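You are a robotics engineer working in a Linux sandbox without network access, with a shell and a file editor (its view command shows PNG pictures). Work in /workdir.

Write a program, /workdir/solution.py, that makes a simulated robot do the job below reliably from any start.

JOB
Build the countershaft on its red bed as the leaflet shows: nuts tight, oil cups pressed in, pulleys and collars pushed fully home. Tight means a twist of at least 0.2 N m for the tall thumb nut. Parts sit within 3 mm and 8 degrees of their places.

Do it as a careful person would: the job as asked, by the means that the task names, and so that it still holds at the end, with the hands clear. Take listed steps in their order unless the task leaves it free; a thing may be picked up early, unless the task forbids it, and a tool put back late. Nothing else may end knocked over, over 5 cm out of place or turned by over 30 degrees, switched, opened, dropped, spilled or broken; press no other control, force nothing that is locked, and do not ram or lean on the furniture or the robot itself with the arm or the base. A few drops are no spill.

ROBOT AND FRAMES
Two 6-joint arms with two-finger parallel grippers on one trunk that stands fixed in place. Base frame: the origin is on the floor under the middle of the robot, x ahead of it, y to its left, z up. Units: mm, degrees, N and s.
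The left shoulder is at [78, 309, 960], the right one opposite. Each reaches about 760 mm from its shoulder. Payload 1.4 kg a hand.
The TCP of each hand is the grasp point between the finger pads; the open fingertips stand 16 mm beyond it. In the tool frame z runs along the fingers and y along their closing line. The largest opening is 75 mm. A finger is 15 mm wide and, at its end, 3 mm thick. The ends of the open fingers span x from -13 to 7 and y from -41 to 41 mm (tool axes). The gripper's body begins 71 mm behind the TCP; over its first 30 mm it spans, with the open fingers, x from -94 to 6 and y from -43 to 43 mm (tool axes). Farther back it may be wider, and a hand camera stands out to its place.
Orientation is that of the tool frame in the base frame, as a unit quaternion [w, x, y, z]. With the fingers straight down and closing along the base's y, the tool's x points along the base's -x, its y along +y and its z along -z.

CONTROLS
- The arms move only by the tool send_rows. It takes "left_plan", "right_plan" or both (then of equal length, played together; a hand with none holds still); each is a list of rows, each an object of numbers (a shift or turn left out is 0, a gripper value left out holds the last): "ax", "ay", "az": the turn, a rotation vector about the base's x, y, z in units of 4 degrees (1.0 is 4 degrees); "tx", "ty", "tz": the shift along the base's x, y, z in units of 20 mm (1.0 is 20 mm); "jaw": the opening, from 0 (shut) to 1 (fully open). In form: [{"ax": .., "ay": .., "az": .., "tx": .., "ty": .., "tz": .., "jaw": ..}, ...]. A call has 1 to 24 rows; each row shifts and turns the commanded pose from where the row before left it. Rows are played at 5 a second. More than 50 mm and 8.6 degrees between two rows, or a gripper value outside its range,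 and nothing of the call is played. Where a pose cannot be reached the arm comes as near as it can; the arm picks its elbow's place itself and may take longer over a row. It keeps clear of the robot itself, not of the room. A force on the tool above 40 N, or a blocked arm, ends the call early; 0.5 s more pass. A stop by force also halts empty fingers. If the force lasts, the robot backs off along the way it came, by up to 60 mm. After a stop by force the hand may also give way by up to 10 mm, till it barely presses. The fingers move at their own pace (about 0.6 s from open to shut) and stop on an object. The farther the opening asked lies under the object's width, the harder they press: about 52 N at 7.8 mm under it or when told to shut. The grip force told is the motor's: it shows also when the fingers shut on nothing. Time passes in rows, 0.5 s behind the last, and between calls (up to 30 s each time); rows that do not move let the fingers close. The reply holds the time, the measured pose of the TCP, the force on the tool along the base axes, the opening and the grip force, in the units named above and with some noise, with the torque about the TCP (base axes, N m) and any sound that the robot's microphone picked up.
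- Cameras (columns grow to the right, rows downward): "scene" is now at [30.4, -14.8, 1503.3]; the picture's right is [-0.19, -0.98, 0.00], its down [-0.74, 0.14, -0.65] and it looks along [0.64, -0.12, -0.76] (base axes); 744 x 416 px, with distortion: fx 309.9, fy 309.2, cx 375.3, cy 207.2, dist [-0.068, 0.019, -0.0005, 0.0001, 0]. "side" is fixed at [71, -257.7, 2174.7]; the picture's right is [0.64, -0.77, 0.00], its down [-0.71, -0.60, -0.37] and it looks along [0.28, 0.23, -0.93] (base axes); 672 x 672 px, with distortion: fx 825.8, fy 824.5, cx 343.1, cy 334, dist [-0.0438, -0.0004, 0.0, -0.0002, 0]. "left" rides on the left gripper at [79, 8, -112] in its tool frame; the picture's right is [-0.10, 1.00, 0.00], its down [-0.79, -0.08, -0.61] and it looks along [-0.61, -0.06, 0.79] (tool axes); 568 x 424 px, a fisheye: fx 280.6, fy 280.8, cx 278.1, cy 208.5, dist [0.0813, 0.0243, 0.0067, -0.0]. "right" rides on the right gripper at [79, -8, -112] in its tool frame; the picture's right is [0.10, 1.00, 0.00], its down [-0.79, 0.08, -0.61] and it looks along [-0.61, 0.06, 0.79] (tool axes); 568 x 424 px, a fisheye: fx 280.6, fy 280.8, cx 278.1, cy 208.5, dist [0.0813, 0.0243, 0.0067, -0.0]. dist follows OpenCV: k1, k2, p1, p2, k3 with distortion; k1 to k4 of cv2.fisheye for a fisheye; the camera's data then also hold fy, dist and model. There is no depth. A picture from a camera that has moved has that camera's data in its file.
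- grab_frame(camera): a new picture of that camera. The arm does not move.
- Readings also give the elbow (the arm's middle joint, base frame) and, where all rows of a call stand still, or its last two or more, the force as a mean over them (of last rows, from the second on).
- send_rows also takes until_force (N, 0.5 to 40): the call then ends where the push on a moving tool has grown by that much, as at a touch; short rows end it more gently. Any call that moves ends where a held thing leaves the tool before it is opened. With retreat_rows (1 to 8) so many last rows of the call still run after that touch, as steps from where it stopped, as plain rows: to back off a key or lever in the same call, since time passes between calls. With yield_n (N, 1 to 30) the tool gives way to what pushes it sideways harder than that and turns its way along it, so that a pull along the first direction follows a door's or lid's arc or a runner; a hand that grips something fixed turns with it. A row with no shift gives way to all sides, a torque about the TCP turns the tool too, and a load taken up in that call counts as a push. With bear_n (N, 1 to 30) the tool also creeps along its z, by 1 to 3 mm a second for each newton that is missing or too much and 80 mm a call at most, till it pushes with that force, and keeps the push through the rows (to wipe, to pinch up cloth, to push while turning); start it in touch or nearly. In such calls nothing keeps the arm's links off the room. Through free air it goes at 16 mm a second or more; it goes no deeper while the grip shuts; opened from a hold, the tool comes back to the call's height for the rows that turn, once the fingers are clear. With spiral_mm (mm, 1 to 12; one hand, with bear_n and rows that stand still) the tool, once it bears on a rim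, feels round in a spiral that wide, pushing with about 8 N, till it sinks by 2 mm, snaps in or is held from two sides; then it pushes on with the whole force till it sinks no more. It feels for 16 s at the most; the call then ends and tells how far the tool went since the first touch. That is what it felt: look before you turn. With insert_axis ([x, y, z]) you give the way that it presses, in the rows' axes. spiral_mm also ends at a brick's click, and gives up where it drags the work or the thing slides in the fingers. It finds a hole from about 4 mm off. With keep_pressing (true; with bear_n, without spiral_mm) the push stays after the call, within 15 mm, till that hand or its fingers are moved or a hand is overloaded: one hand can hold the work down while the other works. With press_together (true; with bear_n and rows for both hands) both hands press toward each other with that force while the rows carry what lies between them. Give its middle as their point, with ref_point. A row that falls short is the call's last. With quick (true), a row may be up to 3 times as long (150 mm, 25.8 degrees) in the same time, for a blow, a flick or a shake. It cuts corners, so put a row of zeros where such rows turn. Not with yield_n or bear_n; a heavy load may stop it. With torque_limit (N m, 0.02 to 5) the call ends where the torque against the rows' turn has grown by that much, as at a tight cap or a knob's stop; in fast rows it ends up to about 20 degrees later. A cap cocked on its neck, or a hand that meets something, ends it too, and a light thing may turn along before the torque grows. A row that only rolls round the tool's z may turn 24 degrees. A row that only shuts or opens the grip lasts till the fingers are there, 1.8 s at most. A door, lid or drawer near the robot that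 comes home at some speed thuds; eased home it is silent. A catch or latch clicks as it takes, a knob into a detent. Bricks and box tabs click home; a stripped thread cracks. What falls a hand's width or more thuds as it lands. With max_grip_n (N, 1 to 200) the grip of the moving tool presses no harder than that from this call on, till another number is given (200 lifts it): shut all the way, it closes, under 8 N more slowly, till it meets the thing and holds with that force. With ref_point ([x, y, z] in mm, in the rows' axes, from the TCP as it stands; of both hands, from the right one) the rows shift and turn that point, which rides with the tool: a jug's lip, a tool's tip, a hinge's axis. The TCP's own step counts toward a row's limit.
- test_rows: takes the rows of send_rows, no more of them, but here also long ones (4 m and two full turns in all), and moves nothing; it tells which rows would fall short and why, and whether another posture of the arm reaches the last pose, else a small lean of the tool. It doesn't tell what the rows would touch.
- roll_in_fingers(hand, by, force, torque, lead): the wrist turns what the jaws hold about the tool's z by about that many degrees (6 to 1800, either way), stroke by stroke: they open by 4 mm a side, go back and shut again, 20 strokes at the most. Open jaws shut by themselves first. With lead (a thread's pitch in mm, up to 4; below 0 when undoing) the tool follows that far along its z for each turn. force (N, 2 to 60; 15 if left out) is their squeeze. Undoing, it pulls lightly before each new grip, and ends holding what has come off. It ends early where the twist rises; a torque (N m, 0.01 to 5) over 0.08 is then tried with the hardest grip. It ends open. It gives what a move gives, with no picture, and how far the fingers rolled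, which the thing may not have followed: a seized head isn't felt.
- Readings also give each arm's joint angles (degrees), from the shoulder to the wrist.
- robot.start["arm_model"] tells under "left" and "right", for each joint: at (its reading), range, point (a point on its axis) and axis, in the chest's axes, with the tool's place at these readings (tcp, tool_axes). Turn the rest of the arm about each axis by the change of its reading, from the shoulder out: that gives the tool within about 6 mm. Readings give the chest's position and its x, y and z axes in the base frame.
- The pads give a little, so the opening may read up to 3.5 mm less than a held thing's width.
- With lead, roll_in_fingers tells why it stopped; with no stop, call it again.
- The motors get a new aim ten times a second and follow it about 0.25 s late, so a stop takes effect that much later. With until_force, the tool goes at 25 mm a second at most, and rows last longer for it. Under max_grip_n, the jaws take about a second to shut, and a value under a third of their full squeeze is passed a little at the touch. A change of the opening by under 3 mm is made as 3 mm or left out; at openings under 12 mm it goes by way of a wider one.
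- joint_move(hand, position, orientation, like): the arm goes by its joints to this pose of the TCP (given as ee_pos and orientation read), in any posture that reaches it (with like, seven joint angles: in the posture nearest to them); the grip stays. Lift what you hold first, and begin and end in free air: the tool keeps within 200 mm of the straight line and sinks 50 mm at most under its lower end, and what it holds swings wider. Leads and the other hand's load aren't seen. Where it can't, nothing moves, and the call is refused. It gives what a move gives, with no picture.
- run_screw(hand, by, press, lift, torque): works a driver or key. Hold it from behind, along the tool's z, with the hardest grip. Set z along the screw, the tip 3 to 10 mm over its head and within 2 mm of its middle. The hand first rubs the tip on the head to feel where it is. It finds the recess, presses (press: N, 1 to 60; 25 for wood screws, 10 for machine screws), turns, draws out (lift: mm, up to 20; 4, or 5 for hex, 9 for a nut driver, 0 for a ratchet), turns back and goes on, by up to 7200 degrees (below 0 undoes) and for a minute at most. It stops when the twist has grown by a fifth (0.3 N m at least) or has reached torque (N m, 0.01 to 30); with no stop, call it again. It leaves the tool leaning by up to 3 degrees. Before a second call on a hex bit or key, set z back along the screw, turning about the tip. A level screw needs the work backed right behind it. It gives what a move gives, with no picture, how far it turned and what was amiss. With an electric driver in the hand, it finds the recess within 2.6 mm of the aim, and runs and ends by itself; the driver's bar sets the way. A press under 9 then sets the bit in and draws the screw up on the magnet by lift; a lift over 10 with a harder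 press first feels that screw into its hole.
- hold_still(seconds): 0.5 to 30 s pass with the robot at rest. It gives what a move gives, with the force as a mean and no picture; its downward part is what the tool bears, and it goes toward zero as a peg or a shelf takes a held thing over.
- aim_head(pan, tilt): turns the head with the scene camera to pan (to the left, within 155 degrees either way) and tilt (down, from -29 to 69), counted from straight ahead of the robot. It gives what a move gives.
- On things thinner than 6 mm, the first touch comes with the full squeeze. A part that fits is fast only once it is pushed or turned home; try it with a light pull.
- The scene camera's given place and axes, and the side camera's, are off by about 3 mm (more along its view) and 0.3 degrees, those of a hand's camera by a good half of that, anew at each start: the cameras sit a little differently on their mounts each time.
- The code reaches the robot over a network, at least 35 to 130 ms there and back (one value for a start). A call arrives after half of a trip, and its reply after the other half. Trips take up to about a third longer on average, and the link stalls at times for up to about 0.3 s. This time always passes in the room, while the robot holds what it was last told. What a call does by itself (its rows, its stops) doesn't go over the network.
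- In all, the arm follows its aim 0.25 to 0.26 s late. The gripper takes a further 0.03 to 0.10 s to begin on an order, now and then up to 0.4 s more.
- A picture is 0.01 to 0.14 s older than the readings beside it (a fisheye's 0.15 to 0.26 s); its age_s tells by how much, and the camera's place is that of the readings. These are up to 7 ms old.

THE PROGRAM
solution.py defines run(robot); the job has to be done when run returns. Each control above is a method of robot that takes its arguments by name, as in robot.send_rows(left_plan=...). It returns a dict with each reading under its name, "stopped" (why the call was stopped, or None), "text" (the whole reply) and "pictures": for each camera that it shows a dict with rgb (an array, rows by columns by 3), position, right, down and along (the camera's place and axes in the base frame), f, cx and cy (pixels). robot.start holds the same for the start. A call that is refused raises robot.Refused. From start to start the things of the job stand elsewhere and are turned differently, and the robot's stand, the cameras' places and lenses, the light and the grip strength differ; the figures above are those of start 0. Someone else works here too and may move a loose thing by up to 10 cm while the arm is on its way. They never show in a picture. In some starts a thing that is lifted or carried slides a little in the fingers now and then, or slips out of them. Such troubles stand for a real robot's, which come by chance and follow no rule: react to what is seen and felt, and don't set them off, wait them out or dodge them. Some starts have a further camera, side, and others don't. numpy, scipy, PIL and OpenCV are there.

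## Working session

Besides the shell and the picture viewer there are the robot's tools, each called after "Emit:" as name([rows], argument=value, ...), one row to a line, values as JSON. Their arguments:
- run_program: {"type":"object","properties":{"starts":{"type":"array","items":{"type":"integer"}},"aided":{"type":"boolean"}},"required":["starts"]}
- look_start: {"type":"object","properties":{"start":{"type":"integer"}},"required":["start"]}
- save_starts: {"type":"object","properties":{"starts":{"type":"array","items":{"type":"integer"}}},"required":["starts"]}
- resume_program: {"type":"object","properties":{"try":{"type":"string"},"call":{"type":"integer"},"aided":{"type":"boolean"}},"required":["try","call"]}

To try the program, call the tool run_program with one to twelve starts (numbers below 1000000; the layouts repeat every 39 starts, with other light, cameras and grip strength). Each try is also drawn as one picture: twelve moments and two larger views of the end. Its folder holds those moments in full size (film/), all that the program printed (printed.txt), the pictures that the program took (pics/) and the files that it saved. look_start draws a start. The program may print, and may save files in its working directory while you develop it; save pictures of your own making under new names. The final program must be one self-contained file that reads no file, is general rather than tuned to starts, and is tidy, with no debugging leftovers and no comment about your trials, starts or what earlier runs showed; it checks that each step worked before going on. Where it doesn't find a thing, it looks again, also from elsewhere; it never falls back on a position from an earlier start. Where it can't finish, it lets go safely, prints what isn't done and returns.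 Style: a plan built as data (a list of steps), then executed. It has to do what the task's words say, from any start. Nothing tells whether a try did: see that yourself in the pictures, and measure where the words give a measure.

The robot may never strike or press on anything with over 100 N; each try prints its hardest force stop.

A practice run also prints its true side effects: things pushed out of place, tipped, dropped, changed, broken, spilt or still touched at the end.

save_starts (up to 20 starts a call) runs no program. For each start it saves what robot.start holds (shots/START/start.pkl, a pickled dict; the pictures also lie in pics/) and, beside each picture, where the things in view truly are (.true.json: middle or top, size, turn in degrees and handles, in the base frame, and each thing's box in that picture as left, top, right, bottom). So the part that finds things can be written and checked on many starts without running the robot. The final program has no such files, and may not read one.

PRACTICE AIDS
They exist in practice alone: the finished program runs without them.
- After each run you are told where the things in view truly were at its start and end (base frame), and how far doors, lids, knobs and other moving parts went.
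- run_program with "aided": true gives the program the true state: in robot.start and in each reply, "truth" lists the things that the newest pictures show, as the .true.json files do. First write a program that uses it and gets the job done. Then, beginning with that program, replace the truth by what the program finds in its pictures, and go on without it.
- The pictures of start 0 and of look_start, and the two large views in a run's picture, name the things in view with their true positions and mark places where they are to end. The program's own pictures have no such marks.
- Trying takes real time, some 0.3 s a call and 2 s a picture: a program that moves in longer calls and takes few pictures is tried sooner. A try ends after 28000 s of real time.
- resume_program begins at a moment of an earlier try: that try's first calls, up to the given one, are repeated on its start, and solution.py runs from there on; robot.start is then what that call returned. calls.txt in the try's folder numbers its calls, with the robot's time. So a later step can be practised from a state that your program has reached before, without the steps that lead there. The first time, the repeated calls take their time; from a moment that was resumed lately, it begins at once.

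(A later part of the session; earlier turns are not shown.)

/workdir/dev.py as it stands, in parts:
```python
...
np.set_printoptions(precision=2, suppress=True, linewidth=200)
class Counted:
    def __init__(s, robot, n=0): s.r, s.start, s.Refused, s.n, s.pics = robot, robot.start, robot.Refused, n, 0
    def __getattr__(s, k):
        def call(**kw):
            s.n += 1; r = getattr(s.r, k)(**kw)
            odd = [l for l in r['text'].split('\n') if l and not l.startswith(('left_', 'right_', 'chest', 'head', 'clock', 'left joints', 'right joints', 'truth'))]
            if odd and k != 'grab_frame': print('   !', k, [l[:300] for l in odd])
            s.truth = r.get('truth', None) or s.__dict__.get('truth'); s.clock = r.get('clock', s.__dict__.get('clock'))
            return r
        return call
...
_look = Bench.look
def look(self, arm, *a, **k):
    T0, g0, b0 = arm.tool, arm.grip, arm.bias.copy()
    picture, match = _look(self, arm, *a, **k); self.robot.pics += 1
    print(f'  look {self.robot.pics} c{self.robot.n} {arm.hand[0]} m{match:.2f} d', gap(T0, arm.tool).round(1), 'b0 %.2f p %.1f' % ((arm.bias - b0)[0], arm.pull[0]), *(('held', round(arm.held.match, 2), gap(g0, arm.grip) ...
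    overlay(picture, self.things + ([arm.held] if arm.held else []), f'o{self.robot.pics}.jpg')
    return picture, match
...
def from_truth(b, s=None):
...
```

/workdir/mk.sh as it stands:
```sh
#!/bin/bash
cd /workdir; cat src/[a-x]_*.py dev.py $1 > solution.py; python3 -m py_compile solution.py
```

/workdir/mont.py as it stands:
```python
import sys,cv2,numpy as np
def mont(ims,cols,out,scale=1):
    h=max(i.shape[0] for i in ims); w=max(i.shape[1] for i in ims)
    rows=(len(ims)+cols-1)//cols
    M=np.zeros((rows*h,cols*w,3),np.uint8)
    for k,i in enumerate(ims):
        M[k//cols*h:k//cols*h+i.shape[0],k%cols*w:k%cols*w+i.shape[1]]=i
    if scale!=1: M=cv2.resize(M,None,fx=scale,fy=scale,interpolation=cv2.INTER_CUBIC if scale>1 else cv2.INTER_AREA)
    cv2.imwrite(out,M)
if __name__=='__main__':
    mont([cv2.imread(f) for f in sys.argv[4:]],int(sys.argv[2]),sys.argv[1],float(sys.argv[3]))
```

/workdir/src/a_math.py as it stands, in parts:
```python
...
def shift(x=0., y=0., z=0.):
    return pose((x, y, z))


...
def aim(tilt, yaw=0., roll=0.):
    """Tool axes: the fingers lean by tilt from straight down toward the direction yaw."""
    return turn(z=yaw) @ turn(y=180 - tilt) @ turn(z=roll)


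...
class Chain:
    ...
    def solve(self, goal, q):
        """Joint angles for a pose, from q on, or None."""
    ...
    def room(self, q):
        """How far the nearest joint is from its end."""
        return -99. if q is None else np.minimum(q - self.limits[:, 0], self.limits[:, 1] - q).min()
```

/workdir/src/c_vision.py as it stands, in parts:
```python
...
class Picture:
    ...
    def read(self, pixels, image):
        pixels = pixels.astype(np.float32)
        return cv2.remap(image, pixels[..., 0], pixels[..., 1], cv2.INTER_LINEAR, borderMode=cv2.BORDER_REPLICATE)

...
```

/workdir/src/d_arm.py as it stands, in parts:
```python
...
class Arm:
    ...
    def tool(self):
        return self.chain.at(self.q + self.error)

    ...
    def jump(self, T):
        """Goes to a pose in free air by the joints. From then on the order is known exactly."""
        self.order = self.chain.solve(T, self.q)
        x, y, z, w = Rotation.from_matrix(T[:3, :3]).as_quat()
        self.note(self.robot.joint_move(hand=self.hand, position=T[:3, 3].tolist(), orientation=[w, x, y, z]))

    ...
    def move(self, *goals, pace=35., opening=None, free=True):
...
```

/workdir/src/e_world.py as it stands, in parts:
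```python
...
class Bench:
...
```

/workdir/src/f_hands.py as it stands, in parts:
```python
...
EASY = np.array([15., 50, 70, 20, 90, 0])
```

Emit:
run_program(starts=[0,1,2], aided=true)

```text
start 0: the program crashed; ended at 165 s after 128 calls; force stops 0; side effects: cs high1 is still touched; picture: runs/013_start0/film.png
truly, at the start (base frame, mm): countershaft bed middle [587.0, 4.0, 786.0], turned -92.0 degrees; bearing shell middle [465.0, 212.0, 765.0], turned -90.0 degrees; bearing shell middle [530.0, 212.0, 761.0], turned -90.0 degrees; bearing cap middle [615.0, 212.0, 765.0], turned -90.0 degrees; bearing shell middle [465.0, -152.0, 765.0], turned -90.0 degrees; bearing shell middle [530.0, -152.0, 761.0], turned -90.0 degrees; bearing cap middle [615.0, -152.0, 765.0], turned -90.0 degrees; stepped countershaft middle [479.0, 27.0, 774.0], turned -87.0 degrees; brass spacer ring middle [465.0, 348.0, 765.0], turned -90.0 degrees; vee pulley middle [551.0, 348.0, 781.0], turned -90.0 degrees; black stop collar middle [636.0, 348.0, 767.0], turned -90.0 degrees; flanged belt pulley middle [499.0, -288.0, 779.0], turned -90.0 degrees; black stop collar middle [600.0, -288.0, 767.0], turned -90.0 degrees; tall thumb nut middle [465.0, 280.0, 766.0], turned -90.0 degrees; tall thumb nut middle [530.0, 280.0, 766.0], turned -90.0 degrees; oil cup middle [615.0, 280.0, 769.0], turned -90.0 degrees
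truly, at the end (base frame, mm): countershaft bed middle [587.0, 4.0, 786.0], turned -92.0 degrees; bearing shell middle [590.0, 59.0, 797.0], turned -92.0 degrees; bearing shell middle [530.0, 212.0, 761.0], turned -90.0 degrees; bearing cap middle [615.0, 212.0, 765.0], turned -90.0 degrees; bearing shell middle [584.0, -51.0, 797.0], turned -92.0 degrees; bearing shell middle [531.0, -151.0, 881.0], turned -90.0 degrees; bearing cap middle [615.0, -152.0, 765.0], turned -90.0 degrees; stepped countershaft middle [495.0, 23.0, 774.0], turned -87.0 degrees; brass spacer ring middle [465.0, 348.0, 765.0], turned -90.0 degrees; vee pulley middle [551.0, 348.0, 781.0], turned -90.0 degrees; black stop collar middle [636.0, 348.0, 767.0], turned -90.0 degrees; flanged belt pulley middle [499.0, -288.0, 779.0], turned -90.0 degrees; black stop collar middle [600.0, -288.0, 767.0], turned -90.0 degrees; tall thumb nut middle [465.0, 280.0, 766.0], turned -90.0 degrees; tall thumb nut middle [530.0, 280.0, 766.0], turned -90.0 degrees; oil cup middle [615.0, 280.0, 769.0], turned -90.0 degrees
.75 -0.08  0.54]
CHECKPOINT shaft call 96 clock 124.8
== upper shell left tilt 32
  look 24 c98 l m0.30 d [-0.6 -3.5 -0.1  1.5  0.3  0.6] b0 1.13 p 1.0
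  take upper shell True [-0.8 -0.  -0.7  0.1  0.2 -0.2] c 103
  look 25 c106 l m0.29 d [ 0.2 -2.2 -0.8  1.1 -0.8  0.9] b0 0.93 p -1.0
  opening 0.0 40.3 hold off [ 1.5 -0.4 -0.1  0.9 -0.3  0.8]
  look 26 c108 l m0.32 d [ 0.3 -3.4  3.8  1.2  0.8  0. ] b0 0.84 p -1.0 held 0.35 [ 0.9 -0.1  1.2 -0.5  5.6 -0.2]
  look 27 c111 l m0.26 d [-2.4 -0.3 -0.8  0.  -0.8  0. ] b0 0.28 p -1.0 held 0.29 [-0.2  0.2  0.   0.   0.1  0. ]
  landed 1.842949429278974 [-1.05 -1.9   0.  ]
  pushed -11.65568328033271 [-7.3   1.18  0.  ]
  look 28 c114 l m0.27 d [-0.1 -1.1 -2.2  0.3  0.   0.7] b0 0.28 p 0.5 held 0.27 [-0.1  0.2  0.1  0.   0.  -0. ]
  peck 0 -13.9 [-4.07 -0.75  0.  ] part [ -4.11  -0.46 -13.87   1.17   1.42  -0.28]
  look 29 c118 l m0.28 d [-0.7 -1.6 -1.8  0.4  0.3  0.7] b0 0.33 p 1.0
  placed upper shell 0.24 [-0.05 -1.38 -1.91 -0.18  1.74  0.43]
== upper shell right tilt 29
  look 30 c121 r m0.46 d [-3.  -1.3 -0.1 -0.   0.  -0.7] b0 0.04 p 0.5
  take upper shell True [-1.   0.2  0.2 -0.1  0.2  0.1] c 123
  look 31 c126 r m0.57 d [-0.5  0.8  0.6  0.1  0.   0.2] b0 0.07 p -1.0
  opening 34.5 52.1 hold off [ 1.  -0.   0.7  0.1  0.  -0.1]
  look 32 c128 r m0.50 d [-0.   1.8 -3.5 -0.2 -0.2  0.1] b0 0.32 p -0.8 held 0.76 [ -1.6  -0.   -1.6   0.1 -10.2  -0.6]
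Traceback (most recent call last):
  File "solution.py", line 854, in run
    seat=at(55*a.side,66); carry(b,a,find(b,'upper shell',a.side),lambda t:aim(t)@shift(z=-28.5),35,.4,seat,6.3,force=2,good=lambda:abs((inv(seat())@a.tool@a.grip)[1,3])<.5); let_go(b,a,seat()); park(a)
                           ~~~~~^^^^^^^^^^^^^^^^^^^^^^^^^^^^^^^^^^^^^^^^^^^^^^^^^^^^^^^^^^^^^^^^^^^^^^^^^^^^^^^^^^^^^^^^^^^^^^^^^^^^^^^^^^^^^^^^^^^^^^^^^^^^^^^^^^^^^^^^^^^^^
  File "solution.py", line 834, in carry
    a.move(shift(z=max(rim+25,50))@seat()@inv(a.grip))
    ~~~~~~^^^^^^^^^^^^^^^^^^^^^^^^^^^^^^^^^^^^^^^^^^^^
  File "solution.py", line 596, in move
    path = self.line(goals, pace)
  File "solution.py", line 580, in line
    raise Trouble(f'the {self.hand} arm cannot reach {np.round(poses[k + 1][:3, 3])}')
<run_path>.Trouble: the right arm cannot reach [563. -54. 882.]

start 1: the program crashed; ended at 78 s after 58 calls; force stops 0; side effects: cs low0 is still touched; picture: runs/013_start1/film.png
truly, at the start (base frame, mm): countershaft bed middle [637.0, 26.0, 786.0], turned -69.0 degrees; bearing shell middle [465.0, 212.0, 765.0], turned -90.0 degrees; bearing shell middle [530.0, 212.0, 761.0], turned -90.0 degrees; bearing cap middle [615.0, 212.0, 765.0], turned -90.0 degrees; bearing shell middle [465.0, -152.0, 765.0], turned -90.0 degrees; bearing shell middle [530.0, -152.0, 761.0], turned -90.0 degrees; bearing cap middle [615.0, -152.0, 765.0], turned -90.0 degrees; stepped countershaft middle [488.0, 32.0, 774.0], turned -97.0 degrees; brass spacer ring middle [465.0, 348.0, 765.0], turned -90.0 degrees; vee pulley middle [551.0, 348.0, 781.0], turned -90.0 degrees; black stop collar middle [636.0, 348.0, 767.0], turned -90.0 degrees; flanged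 belt pulley middle [499.0, -288.0, 779.0], turned -90.0 degrees; black stop collar middle [600.0, -288.0, 767.0], turned -90.0 degrees; tall thumb nut middle [465.0, 280.0, 766.0], turned -90.0 degrees; tall thumb nut middle [530.0, 280.0, 766.0], turned -90.0 degrees; oil cup middle [615.0, 280.0, 769.0], turned -90.0 degrees
truly, at the end (base frame, mm): countershaft bed middle [637.0, 26.0, 786.0], turned -69.0 degrees; bearing shell middle [612.0, 75.0, 810.0], turned -67.0 degrees; bearing shell middle [530.0, 212.0, 761.0], turned -90.0 degrees; bearing cap middle [615.0, 212.0, 765.0], turned -90.0 degrees; bearing shell middle [465.0, -152.0, 765.0], turned -90.0 degrees; bearing shell middle [530.0, -152.0, 761.0], turned -90.0 degrees; bearing cap middle [615.0, -152.0, 765.0], turned -90.0 degrees; stepped countershaft middle [488.0, 32.0, 774.0], turned -97.0 degrees; brass spacer ring middle [465.0, 348.0, 765.0], turned -90.0 degrees; vee pulley middle [551.0, 348.0, 781.0], turned -90.0 degrees; black stop collar middle [636.0, 348.0, 767.0], turned -90.0 degrees; flanged belt pulley middle [499.0, -288.0, 779.0], turned -90.0 degrees; black stop collar middle [600.0, -288.0, 767.0], turned -90.0 degrees; tall thumb nut middle [465.0, 280.0, 766.0], turned -90.0 degrees; tall thumb nut middle [530.0, 280.0, 766.0], turned -90.0 degrees; oil cup middle [615.0, 280.0, 769.0], turned -90.0 degrees
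76 -1.73  0.92]
  landed 19.155019613723653 [-1.38 -0.91  0.  ]
  pushed 15.11693061289236 [1.02 0.5  0.  ]
  look 11 c33 l m0.34 d [ 1.   1.5  0.1 -0.1  0.3  0.2] b0 -0.23 p 1.0 held 0.6 [-0.   0.  -0.  -0.   0.   0.1]
  peck 2 15.3 [1.62 1.01 0.  ] part [ 1.88  0.32 15.26 -1.16 -1.81  0.96]
  landed 20.843928099722007 [-3.34 -1.26  0.  ]
  pushed 20.27504895071411 [-3.08 -1.58  0.  ]
  look 12 c38 l m0.31 d [ 2.7  5.2 -1.4 -0.9  0.6  0.2] b0 -0.90 p 1.0 held 0.64 [-0.   0.2 -0.   0.   0.   0.1]
  peck 3 18.8 [-1.69 -1.05  0.  ] part [-1.97 -0.3  18.8  -1.26 -1.07  0.44]
  landed 19.319819333804958 [-1.34 -0.61  0.  ]
  pushed 18.754739160703707 [-1.45 -1.14  0.  ]
  look 13 c43 l m0.32 d [ 1.2  1.7 -0.3 -0.2  0.2  0.1] b0 -0.29 p 1.0 held 0.67 [-0.   0.1 -0.  -0.   0.   0.1]
  peck 4 18.5 [-1.53 -0.76  0.  ] part [-1.71 -0.09 18.5  -0.77 -1.42  0.63]
  landed 19.055295933390767 [-0.85  0.11  0.  ]
  pushed 17.59903193329717 [-0.38 -0.3   0.  ]
  look 14 c48 l m0.33 d [ 0.9  0.5  0.  -0.1  0.   0.2] b0 -0.10 p 1.0 held 0.65 [ 0. -0. -0. -0.  0.  0.]
  peck 5 17.6 [-0.37 -0.37  0.  ] part [-0.49 -0.19 17.64 -0.6  -1.86  0.92]
  landed 18.222266758680917 [-0.1   0.78  0.  ]
  pushed 16.752548334384414 [1.28 0.75 0.  ]
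  look 15 c53 l m0.33 d [ 0.4  0.  -0.7  0.   0.2  0.1] b0 -0.03 p 1.0 held 0.67 [-0. -0. -0. -0.  0.  0.]
  peck 6 16.0 [1.54 0.68 0.  ] part [ 1.68  0.01 16.04 -0.69 -1.79  0.87]
  landed 18.00508308259907 [-1.54  0.02  0.  ]
  pushed 17.745595696062992 [-0.91 -0.39  0.  ]
  look 16 c58 l m0.32 d [ 0.4 -0.3  0.3 -0.   0.4  0.3] b0 -0.01 p 1.0 held 0.63 [-0.1 -0.  -0.1 -0.  -0.   0. ]
  peck 7 18.1 [-0.58 -0.2   0.  ] part [-0.61  0.05 18.12 -0.59 -1.54  0.79]
Traceback (most recent call last):
  File "solution.py", line 846, in run
    seat=at(55*a.side,66); carry(b,a,find(b,'lower shell',a.side),lambda t:shift(-6,0,1)@aim(t),35,.4,seat,10.2); let_go(b,a,seat()); park(a)
                           ~~~~~^^^^^^^^^^^^^^^^^^^^^^^^^^^^^^^^^^^^^^^^^^^^^^^^^^^^^^^^^^^^^^^^^^^^^^^^^^^^^^^^
  File "solution.py", line 835, in carry
    peck(b,a,seat,-UP,rim,**k)
    ~~~~^^^^^^^^^^^^^^^^^^^^^^
  File "solution.py", line 734, in peck
    raise Trouble(f'the {arm.held.kind} does not go in')
<run_path>.Trouble: the lower shell does not go in

start 2: the program crashed; ended at 80 s after 59 calls; force stops 0; side effects: cs low0 is still touched; picture: runs/013_start2/film.png
truly, at the start (base frame, mm): countershaft bed middle [620.0, 20.0, 786.0], turned -84.0 degrees; bearing shell middle [465.0, 212.0, 765.0], turned -90.0 degrees; bearing shell middle [530.0, 212.0, 761.0], turned -90.0 degrees; bearing cap middle [615.0, 212.0, 765.0], turned -90.0 degrees; bearing shell middle [465.0, -152.0, 765.0], turned -90.0 degrees; bearing shell middle [530.0, -152.0, 761.0], turned -90.0 degrees; bearing cap middle [615.0, -152.0, 765.0], turned -90.0 degrees; stepped countershaft middle [492.0, 29.0, 774.0], turned -79.0 degrees; brass spacer ring middle [465.0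, 348.0, 765.0], turned -90.0 degrees; vee pulley middle [551.0, 348.0, 781.0], turned -90.0 degrees; black stop collar middle [636.0, 348.0, 767.0], turned -90.0 degrees; flanged belt pulley middle [499.0, -288.0, 779.0], turned -90.0 degrees; black stop collar middle [600.0, -288.0, 767.0], turned -90.0 degrees; tall thumb nut middle [465.0, 280.0, 766.0], turned -90.0 degrees; tall thumb nut middle [530.0, 280.0, 766.0], turned -90.0 degrees; oil cup middle [615.0, 280.0, 769.0], turned -90.0 degrees
truly, at the end (base frame, mm): countershaft bed middle [620.0, 20.0, 786.0], turned -84.0 degrees; bearing shell middle [611.0, 74.0, 805.0], turned -84.0 degrees; bearing shell middle [530.0, 212.0, 761.0], turned -90.0 degrees; bearing cap middle [615.0, 212.0, 765.0], turned -90.0 degrees; bearing shell middle [465.0, -152.0, 765.0], turned -90.0 degrees; bearing shell middle [530.0, -152.0, 761.0], turned -90.0 degrees; bearing cap middle [615.0, -152.0, 765.0], turned -90.0 degrees; stepped countershaft middle [492.0, 29.0, 774.0], turned -79.0 degrees; brass spacer ring middle [465.0, 348.0, 765.0], turned -90.0 degrees; vee pulley middle [551.0, 348.0, 781.0], turned -90.0 degrees; black stop collar middle [636.0, 348.0, 767.0], turned -90.0 degrees; flanged belt pulley middle [499.0, -288.0, 779.0], turned -90.0 degrees; black stop collar middle [600.0, -288.0, 767.0], turned -90.0 degrees; tall thumb nut middle [465.0, 280.0, 766.0], turned -90.0 degrees; tall thumb nut middle [530.0, 280.0, 766.0], turned -90.0 degrees; oil cup middle [615.0, 280.0, 769.0], turned -90.0 degrees
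0.44]
  landed 18.05782862813487 [ 1.63 -1.53  0.  ]
  pushed 11.497414172884874 [ 3.78 -1.31  0.  ]
  look 11 c34 l m0.36 d [ 0.9  1.2 -0.6 -0.2 -0.1 -0.4] b0 -0.23 p 1.0 held 0.54 [-0.   0.1  0.   0.   0.2  0. ]
  peck 2 10.9 [ 3.   -0.81  0.  ] part [ 2.93 -1.05 10.87 -0.36 -2.13  0.62]
  landed 17.930691464869255 [ 0.44 -1.2   0.  ]
  pushed 10.921882216674817 [ 1.97 -0.12  0.  ]
  look 12 c39 l m0.35 d [ 1.2  0.5 -1.8  0.1 -0.2 -0.3] b0 -0.10 p 1.0 held 0.59 [-0.   0.1 -0.  -0.   0.1  0. ]
  peck 3 9.1 [ 2.12 -0.3   0.  ] part [ 2.09 -0.45  9.14 -0.17 -2.66  0.99]
  landed 18.91384409631371 [-2.62 -1.69  0.  ]
  pushed 10.858693149718079 [1.13 0.17 0.  ]
  look 13 c44 l m0.37 d [ 1.2 -0.2 -1.2  0.2  0.2 -0.2] b0 -0.05 p 1.0 held 0.55 [ 0.   0.  -0.   0.   0.1  0. ]
  peck 4 9.6 [ 0.89 -0.01  0.  ] part [ 0.89 -0.06  9.65 -0.28 -2.66  1.3 ]
  landed 17.50856928661608 [-3.22 -1.39  0.  ]
  pushed 12.653328080143524 [-1.19  0.07  0.  ]
  look 14 c49 l m0.36 d [ 1.  -0.6 -0.   0.3  0.2  0.1] b0 0.07 p 1.0 held 0.54 [-0.  -0.  -0.   0.   0.1  0. ]
  peck 5 12.7 [-0.12 -0.16  0.  ] part [-0.12 -0.15 12.67 -0.08 -2.53  1.04]
  landed 17.835987914982297 [-3.76 -1.55  0.  ]
  pushed 13.12536365096264 [-0.9  -0.09  0.  ]
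  look 15 c54 l m0.37 d [ 1.4 -1.  -0.3  0.2  0.4  0.3] b0 0.08 p 1.0 held 0.49 [-0.1  0.1 -0.1  0.1 -0.1 -0. ]
  peck 6 12.9 [ 0.16 -0.56  0.  ] part [ 0.12 -0.57 12.94 -0.39 -2.53  0.74]
  landed 18.16473612131813 [-4.43 -1.14  0.  ]
  pushed 14.599779369064436 [-1.15 -0.38  0.  ]
  look 16 c59 l m0.35 d [ 0.1 -0.7 -0.2  0.3  0.6 -0.1] b0 0.06 p 1.0 held 0.51 [ 0. -0. -0.  0.  0. -0.]
  peck 7 14.4 [-0.82 -0.34  0.  ] part [-0.84 -0.28 14.42 -0.31 -2.25  0.6 ]
Traceback (most recent call last):
  File "solution.py", line 846, in run
    seat=at(55*a.side,66); carry(b,a,find(b,'lower shell',a.side),lambda t:shift(-6,0,1)@aim(t),35,.4,seat,10.2); let_go(b,a,seat()); park(a)
                           ~~~~~^^^^^^^^^^^^^^^^^^^^^^^^^^^^^^^^^^^^^^^^^^^^^^^^^^^^^^^^^^^^^^^^^^^^^^^^^^^^^^^^
  File "solution.py", line 835, in carry
    peck(b,a,seat,-UP,rim,**k)
    ~~~~^^^^^^^^^^^^^^^^^^^^^^
  File "solution.py", line 734, in peck
    raise Trouble(f'the {arm.held.kind} does not go in')
<run_path>.Trouble: the lower shell does not go in
```

```bash
cd /workdir && head -70 runs/013_start0/printed.txt | cut -c1-170; head -22 runs/013_start1/printed.txt | cut -c1-170;  head -22 runs/013_start2/printed.txt | cut -c1-170
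```

```text
  look 1 c3 l m0.79 d [-2.7 -0.2  3.4  2.1 -1.1 -1.9] b0 0.66 p 1.0
  look 2 c4 l m0.79 d [ 0.2 -0.1  0.  -0.  -0.  -0. ] b0 0.01 p 1.0
[ 0.67 -1.57  2.08 -1.51  1.26 -2.17]
  look 3 c7 r m0.82 d [-2.1 -4.9 -4.8  0.4  3.3  1.2] b0 -1.01 p 1.0
  look 4 c8 r m0.81 d [-0. -0.  0.  0.  0. -0.] b0 -0.00 p 1.0
[-1.01  2.42 -3.9   4.55 -1.94 -1.43]
== lower shell left tilt 32
  look 5 c10 l m0.75 d [ 2.1 -1.6  1.   0.  -0.1 -0.1] b0 0.18 p 1.0
  take lower shell True [ 1.   0.4  0.4  0.3 -0.2  0.3] c 16
  look 6 c19 l m0.73 d [-0.5 -0.2 -0.6  0.   0.1 -0.1] b0 0.05 p -1.0
  opening 34.8 52.0 hold off [-2.3 -0.1 -1.1 -0.2  0.4 -1. ]
  look 7 c21 l m0.74 d [-0.  -0.3  1.8 -0.  -0.2 -0. ] b0 0.05 p -1.0 held 0.61 [ 0.2 -0.5 -0.1 -0.5 -0.1 -0.1]
  look 8 c24 l m0.39 d [-0.6 -4.4  0.7  0.5  0.2  0.6] b0 0.61 p -1.0 held 0.5 [-0.1 -0.2 -0.   0.   0.1 -0.1]
  landed 15.507021016130693 [2.52 0.91 0.  ]
  pushed 15.44327307093863 [2.45 1.15 0.  ]
  look 9 c27 l m0.39 d [-0.5 -0.1 -0.1  0.1  0.1  0.2] b0 0.05 p 1.0 held 0.44 [ 0.   0.   0.1 -0.   0.1  0. ]
  peck 0 15.3 [2.32 2.33 0.  ] part [ 2.3   2.34 15.27  0.2  -0.47  0.59]
  landed 9.338943656826359 [ 1.4  -1.96  0.  ]
  pushed 6.493780021828002 [ 2.02 -1.47  0.  ]
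  look 10 c32 l m0.42 d [-0.5  0.1 -1.   0.  -0.2  0.1] b0 0.06 p 1.0 held 0.68 [-0.1  0.2  0.  -0.   0.1  0. ]
  peck 1 5.6 [ 2.37 -1.05  0.  ] part [ 2.37 -1.04  5.58  0.38 -1.2   0.44]
  look 11 c36 l m0.41 d [-1.4  0.1  0.3 -0.2 -0.5 -0.3] b0 0.07 p 1.0
  placed lower shell 0.32 [-0.56 -0.62 -0.34 -0.73 -3.98 -0.89]
== lower shell right tilt 32
  look 12 c39 r m0.56 d [-1.7 -2.9 -1.1 -0.3  0.  -0.8] b0 -0.09 p 1.0
  take lower shell False [-1.7 -1.5 -0.1  0.   0.2 -0.3] c 50
  look 13 c53 r m0.67 d [-0.1 -1.9  0.9  0.2 -0.   0.5] b0 -0.39 p 1.0
  opening 34.5 52.3 hold off [ 1.8 -0.1  1.3  0.3  0.1  0.6]
  look 14 c55 r m0.71 d [-1.1  1.1 -3.1  0.  -0.1  0.1] b0 0.21 p 1.0 held 0.55 [ 0.1  0.1 -0.5  0.6 -1.6 -0. ]
  look 15 c58 r m0.73 d [ 2.7  0.3  3.8 -0.2  0.1  0.1] b0 -0.07 p 1.0 held 0.55 [ 0.1  0.   0.1 -0.   0.6  0.1]
  landed 1.1866349944983767 [ 0.47 -0.78  0.  ]
  pushed -0.4265483725619106 [ 0.2  -0.05  0.  ]
  look 16 c61 r m0.72 d [-1.5 -0.1  0.6 -0.  -0.1  0.1] b0 0.09 p -0.9 held 0.59 [-0.   0.1  0.1 -0.   0.6  0. ]
  peck 0 0.2 [-0.65 -0.05  0.  ] part [-0.65 -0.07  0.19  0.38  0.54  0.32]
  look 17 c65 r m0.78 d [-0.1  1.2 -1.5  0.1  0.1  0.1] b0 0.07 p -0.9
  placed lower shell 0.68 [-0.07 -0.28 -0.3   0.31  3.61 -0.06]
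CHECKPOINT lower call 66 clock 80.8
== shaft left tilt 38
  look 18 c69 l m0.46 d [-0.4  3.4 -2.5 -1.8 -0.9 -0.5] b0 -0.50 p 1.0
  take shaft False [-13.7   5.1 -38.1  -0.5   6.1  -1.3] c 80
  look 19 c83 l m0.33 d [ 0.5 -1.5 -4.4  0.  -2.   1. ] b0 0.54 p -1.0
  opening 0.0 35.4 hold off [12.9 -3.8 34.1 -0.  -8.5  1.8]
  look 20 c85 l m0.33 d [-3.6 -0.   7.7  1.2 -0.3  0.5] b0 0.61 p -0.3 held 0.16 [ 0.2  0.7  0.7  0.3 -0.9 -1. ]
  look 21 c88 l m0.32 d [ 0.6 -1.4 -0.2 -0.8  1.9 -1. ] b0 -0.40 p -0.3 held 0.18 [ 0.1 -0.3 -0.1  0.  -0.1  0. ]
  landed 29.15688263193306 [15.62 -4.84  0.  ]
  pushed -6.26206866937855 [0.93 1.07 0.  ]
  look 22 c91 l m0.29 d [ 0.8 -1.  -2.1 -0.3  0.3  1. ] b0 0.04 p 1.0 held 0.17 [-1.5  0.1  0.1 -0.   0.1  0.1]
  peck 0 -8.4 [ 3.7  -1.26  0.  ] part [ 3.69 -1.28 -8.39  0.5  -0.05  0.59]
  look 23 c95 l m0.38 d [ 1.7 -0.3 -5.  -0.2  2.3 -0. ] b0 -0.43 p 1.0
  placed shaft 0.37 [-1.01 -2.13 -2.88  0.75 -0.08  0.54]
CHECKPOINT shaft call 96 clock 124.8
== upper shell left tilt 32
  look 24 c98 l m0.30 d [-0.6 -3.5 -0.1  1.5  0.3  0.6] b0 1.13 p 1.0
  take upper shell True [-0.8 -0.  -0.7  0.1  0.2 -0.2] c 103
  look 25 c106 l m0.29 d [ 0.2 -2.2 -0.8  1.1 -0.8  0.9] b0 0.93 p -1.0
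  opening 0.0 40.3 hold off [ 1.5 -0.4 -0.1  0.9 -0.3  0.8]
  look 26 c108 l m0.32 d [ 0.3 -3.4  3.8  1.2  0.8  0. ] b0 0.84 p -1.0 held 0.35 [ 0.9 -0.1  1.2 -0.5  5.6 -0.2]
  look 27 c111 l m0.26 d [-2.4 -0.3 -0.8  0.  -0.8  0. ] b0 0.28 p -1.0 held 0.29 [-0.2  0.2  0.   0.   0.1  0. ]
  landed 1.842949429278974 [-1.05 -1.9   0.  ]
  pushed -11.65568328033271 [-7.3   1.18  0.  ]
  look 28 c114 l m0.27 d [-0.1 -1.1 -2.2  0.3  0.   0.7] b0 0.28 p 0.5 held 0.27 [-0.1  0.2  0.1  0.   0.  -0. ]
  peck 0 -13.9 [-4.07 -0.75  0.  ] part [ -4.11  -0.46 -13.87   1.17   1.42  -0.28]
  look 29 c118 l m0.28 d [-0.7 -1.6 -1.8  0.4  0.3  0.7] b0 0.33 p 1.0
  placed upper shell 0.24 [-0.05 -1.38 -1.91 -0.18  1.74  0.43]
== upper shell right tilt 29
  look 30 c121 r m0.46 d [-3.  -1.3 -0.1 -0.   0.  -0.7] b0 0.04 p 0.5
  take upper shell True [-1.   0.2  0.2 -0.1  0.2  0.1] c 123
  look 31 c126 r m0.57 d [-0.5  0.8  0.6  0.1  0.   0.2] b0 0.07 p -1.0
  opening 34.5 52.1 hold off [ 1.  -0.   0.7  0.1  0.  -0.1]
  look 32 c128 r m0.50 d [-0.   1.8 -3.5 -0.2 -0.2  0.1] b0 0.32 p -0.8 held 0.76 [ -1.6  -0.   -1.6   0.1 -10.2  -0.6]
  look 1 c3 l m0.81 d [-3.2  0.8  6.7  0.1 -2.5 -0. ] b0 0.03 p 1.0
  look 2 c4 l m0.78 d [ 0.  -0.1  0.1  0.   0.   0.1] b0 0.03 p 1.0
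[ 0.06 -3.1   4.23 -3.55  0.31 -0.08]
  look 3 c7 r m0.82 d [-2.7  3.2  6.1 -2.7 -2.5  1.7] b0 1.43 p 1.0
  look 4 c8 r m0.83 d [-0.  0.  0. -0. -0.  0.] b0 0.01 p 1.0
[ 1.44 -2.48  3.46 -3.06  2.65 -1.85]
== lower shell left tilt 44
  look 5 c10 l m0.71 d [ 4.4 -2.1  0.4  0.3  0.  -0.2] b0 0.23 p 0.6
  take lower shell True [-0.7 -0.3  0.3  0.3  0.  -0.4] c 12
  look 6 c15 l m0.73 d [ 0.   0.1 -1.2 -0.   0.  -0.1] b0 -0.06 p 1.0
  opening 34.6 50.3 hold off [ 1.8  0.6 -1.1 -0.8 -1.1 -0.4]
  look 7 c17 l m0.75 d [-1.8 -0.7  2.8  0.1 -0.   0.1] b0 0.28 p 1.0 held 0.67 [-0.7 -0.   1.7  0.6  9.3 -0.2]
  look 8 c20 l m0.35 d [-0.5  5.  -0.7 -0.1 -0.5 -0.4] b0 -0.48 p -1.0 held 0.7 [ 0.8  0.1  0.5  0.   0.1 -0. ]
  landed 11.956034347031732 [ 2.48 -1.13  0.  ]
  pushed 9.121732320888214 [ 2.78 -1.03  0.  ]
  look 9 c23 l m0.30 d [ 0.3  1.6 -0.6 -0.2  0.9  0.7] b0 -0.23 p 1.0 held 0.03 [ 0. -0. -0. -0.  0. -0.]
  peck 0 8.4 [3.56 0.96 0.  ] part [ 3.66 -0.44  8.42 -0.5  -0.11  0.55]
  landed 17.13485756138391 [ 0.08 -0.54  0.  ]
  pushed 12.066266686339873 [2.45 0.6  0.  ]
  look 10 c28 l m0.35 d [ 0.2 -0.6  0.2  0.1 -0.   0.2] b0 0.10 p 1.0 held 0.79 [ 0.1  0.   0.  -0.   0.1  0. ]
  peck 1 12.1 [3.07 0.72 0.  ] part [ 3.11 -0.49 12.15 -0.76 -1.73  0.92]
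  landed 19.155019613723653 [-1.38 -0.91  0.  ]
  look 1 c3 l m0.81 d [-3.5  0.   7.7  0.1 -3.   0.3] b0 0.19 p 1.0
  look 2 c4 l m0.81 d [ 0.1  0.1  0.1 -0.   0.  -0. ] b0 -0.02 p 1.0
[ 0.17 -3.63  4.99 -4.28  0.52  0.28]
  look 3 c7 r m0.77 d [-2.3 -1.2 -0.7  2.7  0.8 -3. ] b0 -0.84 p 1.0
  look 4 c8 r m0.77 d [-0.1  0.   0.   0.  -0.  -0. ] b0 0.00 p 1.0
[-0.83 -0.26  0.41  0.38 -1.47  3.27]
== lower shell left tilt 38
  look 5 c10 l m0.54 d [ 2.3 -3.7  0.6  0.2 -0.5 -0. ] b0 0.65 p 1.0
  take lower shell True [-1.  -0.5 -0.1 -0.1  0.3 -0.3] c 13
  look 6 c16 l m0.71 d [ 2.8  0.5 -1.4 -0.1  0.4 -0. ] b0 -0.31 p 1.0
  opening 34.5 53.9 hold off [ 3.7  0.1 -1.2 -0.   1.   0.4]
  look 7 c18 l m0.77 d [-1.5 -0.2  4.1 -0.  -0.2  0.1] b0 0.14 p 1.0 held 0.62 [ 0.7 -0.2 -0.6 -0.7  0.7 -0.6]
  look 8 c21 l m0.32 d [-1.3  0.9  1.2  0.2  0.1 -0.4] b0 -0.04 p -1.0 held 0.59 [-0.  -0.1 -0.1  0.  -0.1 -0. ]
  landed 23.25874011588985 [4.39 1.67 0.  ]
  pushed 23.397931248934583 [3.8  1.65 0.  ]
  look 9 c24 l m0.35 d [-1.5  2.  -0.4 -0.6 -0.8 -0.6] b0 -0.26 p 1.0 held 0.6 [ 0.  -0.1 -0.  -0.   0.   0. ]
  peck 0 23.0 [1.36 2.89 0.  ] part [ 1.63  2.74 23.02 -0.68 -2.09 -0.48]
  landed 13.462569301428744 [ 4.36 -1.68  0.  ]
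  pushed 13.314043822338817 [ 3.4 -1.4  0. ]
  look 10 c29 l m0.36 d [ 1.1  4.9 -2.1 -0.9 -1.1 -0.9] b0 -0.73 p 1.0 held 0.52 [-0.1  0.2 -0.   0.   0.2 -0. ]
  peck 1 11.2 [ 2.85 -1.08  0.  ] part [ 2.75 -1.31 11.24 -1.07 -2.31  0.44]
  landed 18.05782862813487 [ 1.63 -1.53  0.  ]
```

```bash
cd /workdir && python3 mont.py v/a.jpg 2 0.5 runs/013_start0/o8.jpg runs/013_start1/o8.jpg runs/013_start2/o8.jpg runs/013_start0/o15.jpg runs/013_start0/o18.jpg runs/013_start0/o19.jpg
```

```text
(no output)
```

View /workdir/v/a.jpg

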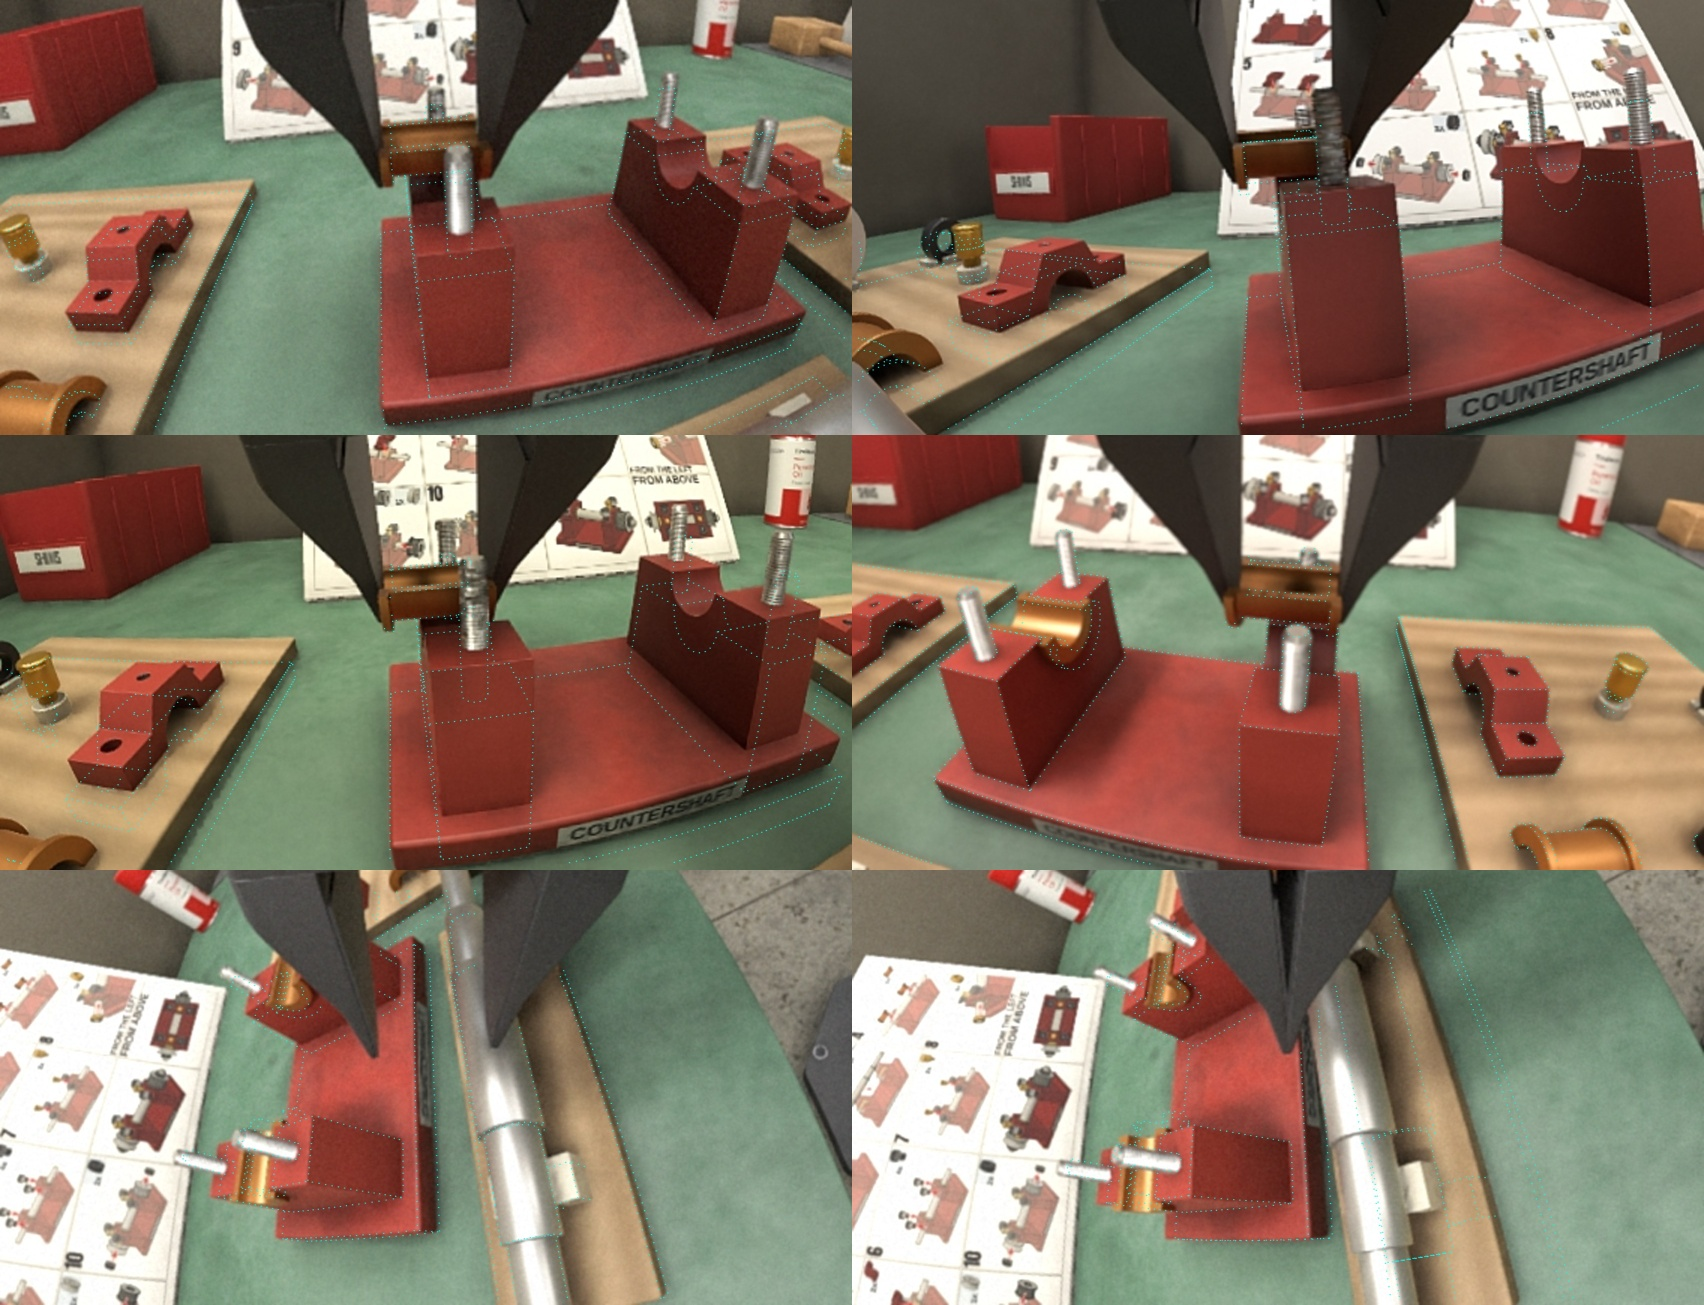

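```bash
cd /workdir && python3 - <<'E'
d=open('dev.py').read()
d=d.replace("class Counted:","""_print = print; _log = open('log.txt', 'w', buffering=1)
def print(*a): _print(*a, file=_log)
class Counted:""")
d=d.replace("s.n += 1; r = getattr(s.r, k)(**kw)\n","s.n += 1; r = getattr(s.r, k)(**kw); s.last = r\n")
d=d.replace("    picture, match = _look(self, arm, *a, **k); self.robot.pics += 1\n","""    pre = dict(things=[(t.kind, t.T, t.slack) for t in self.things], held=arm.held and (arm.held.kind, arm.grip), tool=arm.tool, mount=arm.mount, q=arm.q, order=arm.order, bias=arm.bias, pull=arm.pull, opening=arm.opening, hand=arm.hand, load=arm.load, call=self.robot.n + 1, reply={k: v for k, v in arm.reply.items() if k not in ('pictures', 'truth', 'text')})
    picture, match = _look(self, arm, *a, **k); self.robot.pics += 1
    shot = dict(self.robot.last['pictures'][arm.hand]); shot['rgb'] = cv2.imencode('.png', shot['rgb'])[1]
    pickle.dump(dict(pre, shot=shot, after=arm.tool, match=match), open(f'l{self.robot.pics}.pkl', 'wb'))
""")
open('dev.py','w').write(d)
E
cat > x4.py <<'E'
def run(robot):
    t0=time.time(); b=Bench(Counted(robot)); from_truth(b); rng=np.random.default_rng(1)
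    for a in b.arms.values():
        a.jump(shift(420,30+300*a.side,960)@aim(10)); a.move(shift(560,30+230*a.side,900)@aim(30)); b.look(a,True); b.look(a)
        n=0
        while n<36:
            x,y=rng.uniform(460,660),rng.uniform(-30,320); z=rng.uniform(880,920) if y<150 else rng.uniform(850,900)
            T=shift(x,30+y*a.side,z)@aim(rng.uniform(15,45),rng.uniform(-50,30)*a.side)
            q=a.chain.solve(T,EASY)
            if q is None or a.chain.room(q-a.bias)<8 or q[2]<40: continue
            try: a.move(shift(z=max(900-a.tool[2,3],1))@a.tool,shift(z=max(0,900-z))@T,T)
            except Trouble: continue
            n+=1; b.look(a,True)
        a.move(shift(z=25)@a.tool,shift(450,30+300*a.side,930)@aim(20))
    _print(time.time()-t0)
E
./mk.sh x4.py
```

```text
(no output)
```

Emit:
run_program(starts=[0,1,2], aided=true)

```text
start 0: the program ran to its end; ended at 261 s after 154 calls; force stops 0; side effects: none; picture: runs/014_start0/film.png
truly, at the start (base frame, mm): countershaft bed middle [587.0, 4.0, 786.0], turned -92.0 degrees; bearing shell middle [465.0, 212.0, 765.0], turned -90.0 degrees; bearing shell middle [530.0, 212.0, 761.0], turned -90.0 degrees; bearing cap middle [615.0, 212.0, 765.0], turned -90.0 degrees; bearing shell middle [465.0, -152.0, 765.0], turned -90.0 degrees; bearing shell middle [530.0, -152.0, 761.0], turned -90.0 degrees; bearing cap middle [615.0, -152.0, 765.0], turned -90.0 degrees; stepped countershaft middle [479.0, 27.0, 774.0], turned -87.0 degrees; brass spacer ring middle [465.0, 348.0, 765.0], turned -90.0 degrees; vee pulley middle [551.0, 348.0, 781.0], turned -90.0 degrees; black stop collar middle [636.0, 348.0, 767.0], turned -90.0 degrees; flanged belt pulley middle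 [499.0, -288.0, 779.0], turned -90.0 degrees; black stop collar middle [600.0, -288.0, 767.0], turned -90.0 degrees; tall thumb nut middle [465.0, 280.0, 766.0], turned -90.0 degrees; tall thumb nut middle [530.0, 280.0, 766.0], turned -90.0 degrees; oil cup middle [615.0, 280.0, 769.0], turned -90.0 degrees
truly, at the end (base frame, mm): countershaft bed middle [587.0, 4.0, 786.0], turned -92.0 degrees; bearing shell middle [465.0, 212.0, 765.0], turned -90.0 degrees; bearing shell middle [530.0, 212.0, 761.0], turned -90.0 degrees; bearing cap middle [615.0, 212.0, 765.0], turned -90.0 degrees; bearing shell middle [465.0, -152.0, 765.0], turned -90.0 degrees; bearing shell middle [530.0, -152.0, 761.0], turned -90.0 degrees; bearing cap middle [615.0, -152.0, 765.0], turned -90.0 degrees; stepped countershaft middle [479.0, 27.0, 774.0], turned -87.0 degrees; brass spacer ring middle [465.0, 348.0, 765.0], turned -90.0 degrees; vee pulley middle [551.0, 348.0, 781.0], turned -90.0 degrees; black stop collar middle [636.0, 348.0, 767.0], turned -90.0 degrees; flanged belt pulley middle [499.0, -288.0, 779.0], turned -90.0 degrees; black stop collar middle [600.0, -288.0, 767.0], turned -90.0 degrees; tall thumb nut middle [465.0, 280.0, 766.0], turned -90.0 degrees; tall thumb nut middle [530.0, 280.0, 766.0], turned -90.0 degrees; oil cup middle [615.0, 280.0, 769.0], turned -90.0 degrees
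272.03691601753235

start 1: the program ran to its end; ended at 263 s after 154 calls; force stops 0; side effects: none; picture: runs/014_start1/film.png
truly, at the start (base frame, mm): countershaft bed middle [637.0, 26.0, 786.0], turned -69.0 degrees; bearing shell middle [465.0, 212.0, 765.0], turned -90.0 degrees; bearing shell middle [530.0, 212.0, 761.0], turned -90.0 degrees; bearing cap middle [615.0, 212.0, 765.0], turned -90.0 degrees; bearing shell middle [465.0, -152.0, 765.0], turned -90.0 degrees; bearing shell middle [530.0, -152.0, 761.0], turned -90.0 degrees; bearing cap middle [615.0, -152.0, 765.0], turned -90.0 degrees; stepped countershaft middle [488.0, 32.0, 774.0], turned -97.0 degrees; brass spacer ring middle [465.0, 348.0, 765.0], turned -90.0 degrees; vee pulley middle [551.0, 348.0, 781.0], turned -90.0 degrees; black stop collar middle [636.0, 348.0, 767.0], turned -90.0 degrees; flanged belt pulley middle [499.0, -288.0, 779.0], turned -90.0 degrees; black stop collar middle [600.0, -288.0, 767.0], turned -90.0 degrees; tall thumb nut middle [465.0, 280.0, 766.0], turned -90.0 degrees; tall thumb nut middle [530.0, 280.0, 766.0], turned -90.0 degrees; oil cup middle [615.0, 280.0, 769.0], turned -90.0 degrees
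truly, at the end (base frame, mm): countershaft bed middle [637.0, 26.0, 786.0], turned -69.0 degrees; bearing shell middle [465.0, 212.0, 765.0], turned -90.0 degrees; bearing shell middle [530.0, 212.0, 761.0], turned -90.0 degrees; bearing cap middle [615.0, 212.0, 765.0], turned -90.0 degrees; bearing shell middle [465.0, -152.0, 765.0], turned -90.0 degrees; bearing shell middle [530.0, -152.0, 761.0], turned -90.0 degrees; bearing cap middle [615.0, -152.0, 765.0], turned -90.0 degrees; stepped countershaft middle [488.0, 32.0, 774.0], turned -97.0 degrees; brass spacer ring middle [465.0, 348.0, 765.0], turned -90.0 degrees; vee pulley middle [551.0, 348.0, 781.0], turned -90.0 degrees; black stop collar middle [636.0, 348.0, 767.0], turned -90.0 degrees; flanged belt pulley middle [499.0, -288.0, 779.0], turned -90.0 degrees; black stop collar middle [600.0, -288.0, 767.0], turned -90.0 degrees; tall thumb nut middle [465.0, 280.0, 766.0], turned -90.0 degrees; tall thumb nut middle [530.0, 280.0, 766.0], turned -90.0 degrees; oil cup middle [615.0, 280.0, 769.0], turned -90.0 degrees
275.0629503726959

start 2: the program ran to its end; ended at 264 s after 154 calls; force stops 0; side effects: none; picture: runs/014_start2/film.png
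truly, at the start (base frame, mm): countershaft bed middle [620.0, 20.0, 786.0], turned -84.0 degrees; bearing shell middle [465.0, 212.0, 765.0], turned -90.0 degrees; bearing shell middle [530.0, 212.0, 761.0], turned -90.0 degrees; bearing cap middle [615.0, 212.0, 765.0], turned -90.0 degrees; bearing shell middle [465.0, -152.0, 765.0], turned -90.0 degrees; bearing shell middle [530.0, -152.0, 761.0], turned -90.0 degrees; bearing cap middle [615.0, -152.0, 765.0], turned -90.0 degrees; stepped countershaft middle [492.0, 29.0, 774.0], turned -79.0 degrees; brass spacer ring middle [465.0, 348.0, 765.0], turned -90.0 degrees; vee pulley middle [551.0, 348.0, 781.0], turned -90.0 degrees; black stop collar middle [636.0, 348.0, 767.0], turned -90.0 degrees; flanged belt pulley middle [499.0, -288.0, 779.0], turned -90.0 degrees; black stop collar middle [600.0, -288.0, 767.0], turned -90.0 degrees; tall thumb nut middle [465.0, 280.0, 766.0], turned -90.0 degrees; tall thumb nut middle [530.0, 280.0, 766.0], turned -90.0 degrees; oil cup middle [615.0, 280.0, 769.0], turned -90.0 degrees
truly, at the end (base frame, mm): countershaft bed middle [620.0, 20.0, 786.0], turned -84.0 degrees; bearing shell middle [465.0, 212.0, 765.0], turned -90.0 degrees; bearing shell middle [530.0, 212.0, 761.0], turned -90.0 degrees; bearing cap middle [615.0, 212.0, 765.0], turned -90.0 degrees; bearing shell middle [465.0, -152.0, 765.0], turned -90.0 degrees; bearing shell middle [530.0, -152.0, 761.0], turned -90.0 degrees; bearing cap middle [615.0, -152.0, 765.0], turned -90.0 degrees; stepped countershaft middle [492.0, 29.0, 774.0], turned -79.0 degrees; brass spacer ring middle [465.0, 348.0, 765.0], turned -90.0 degrees; vee pulley middle [551.0, 348.0, 781.0], turned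 -90.0 degrees; black stop collar middle [636.0, 348.0, 767.0], turned -90.0 degrees; flanged belt pulley middle [499.0, -288.0, 779.0], turned -90.0 degrees; black stop collar middle [600.0, -288.0, 767.0], turned -90.0 degrees; tall thumb nut middle [465.0, 280.0, 766.0], turned -90.0 degrees; tall thumb nut middle [530.0, 280.0, 766.0], turned -90.0 degrees; oil cup middle [615.0, 280.0, 769.0], turned -90.0 degrees
271.90573167800903
```

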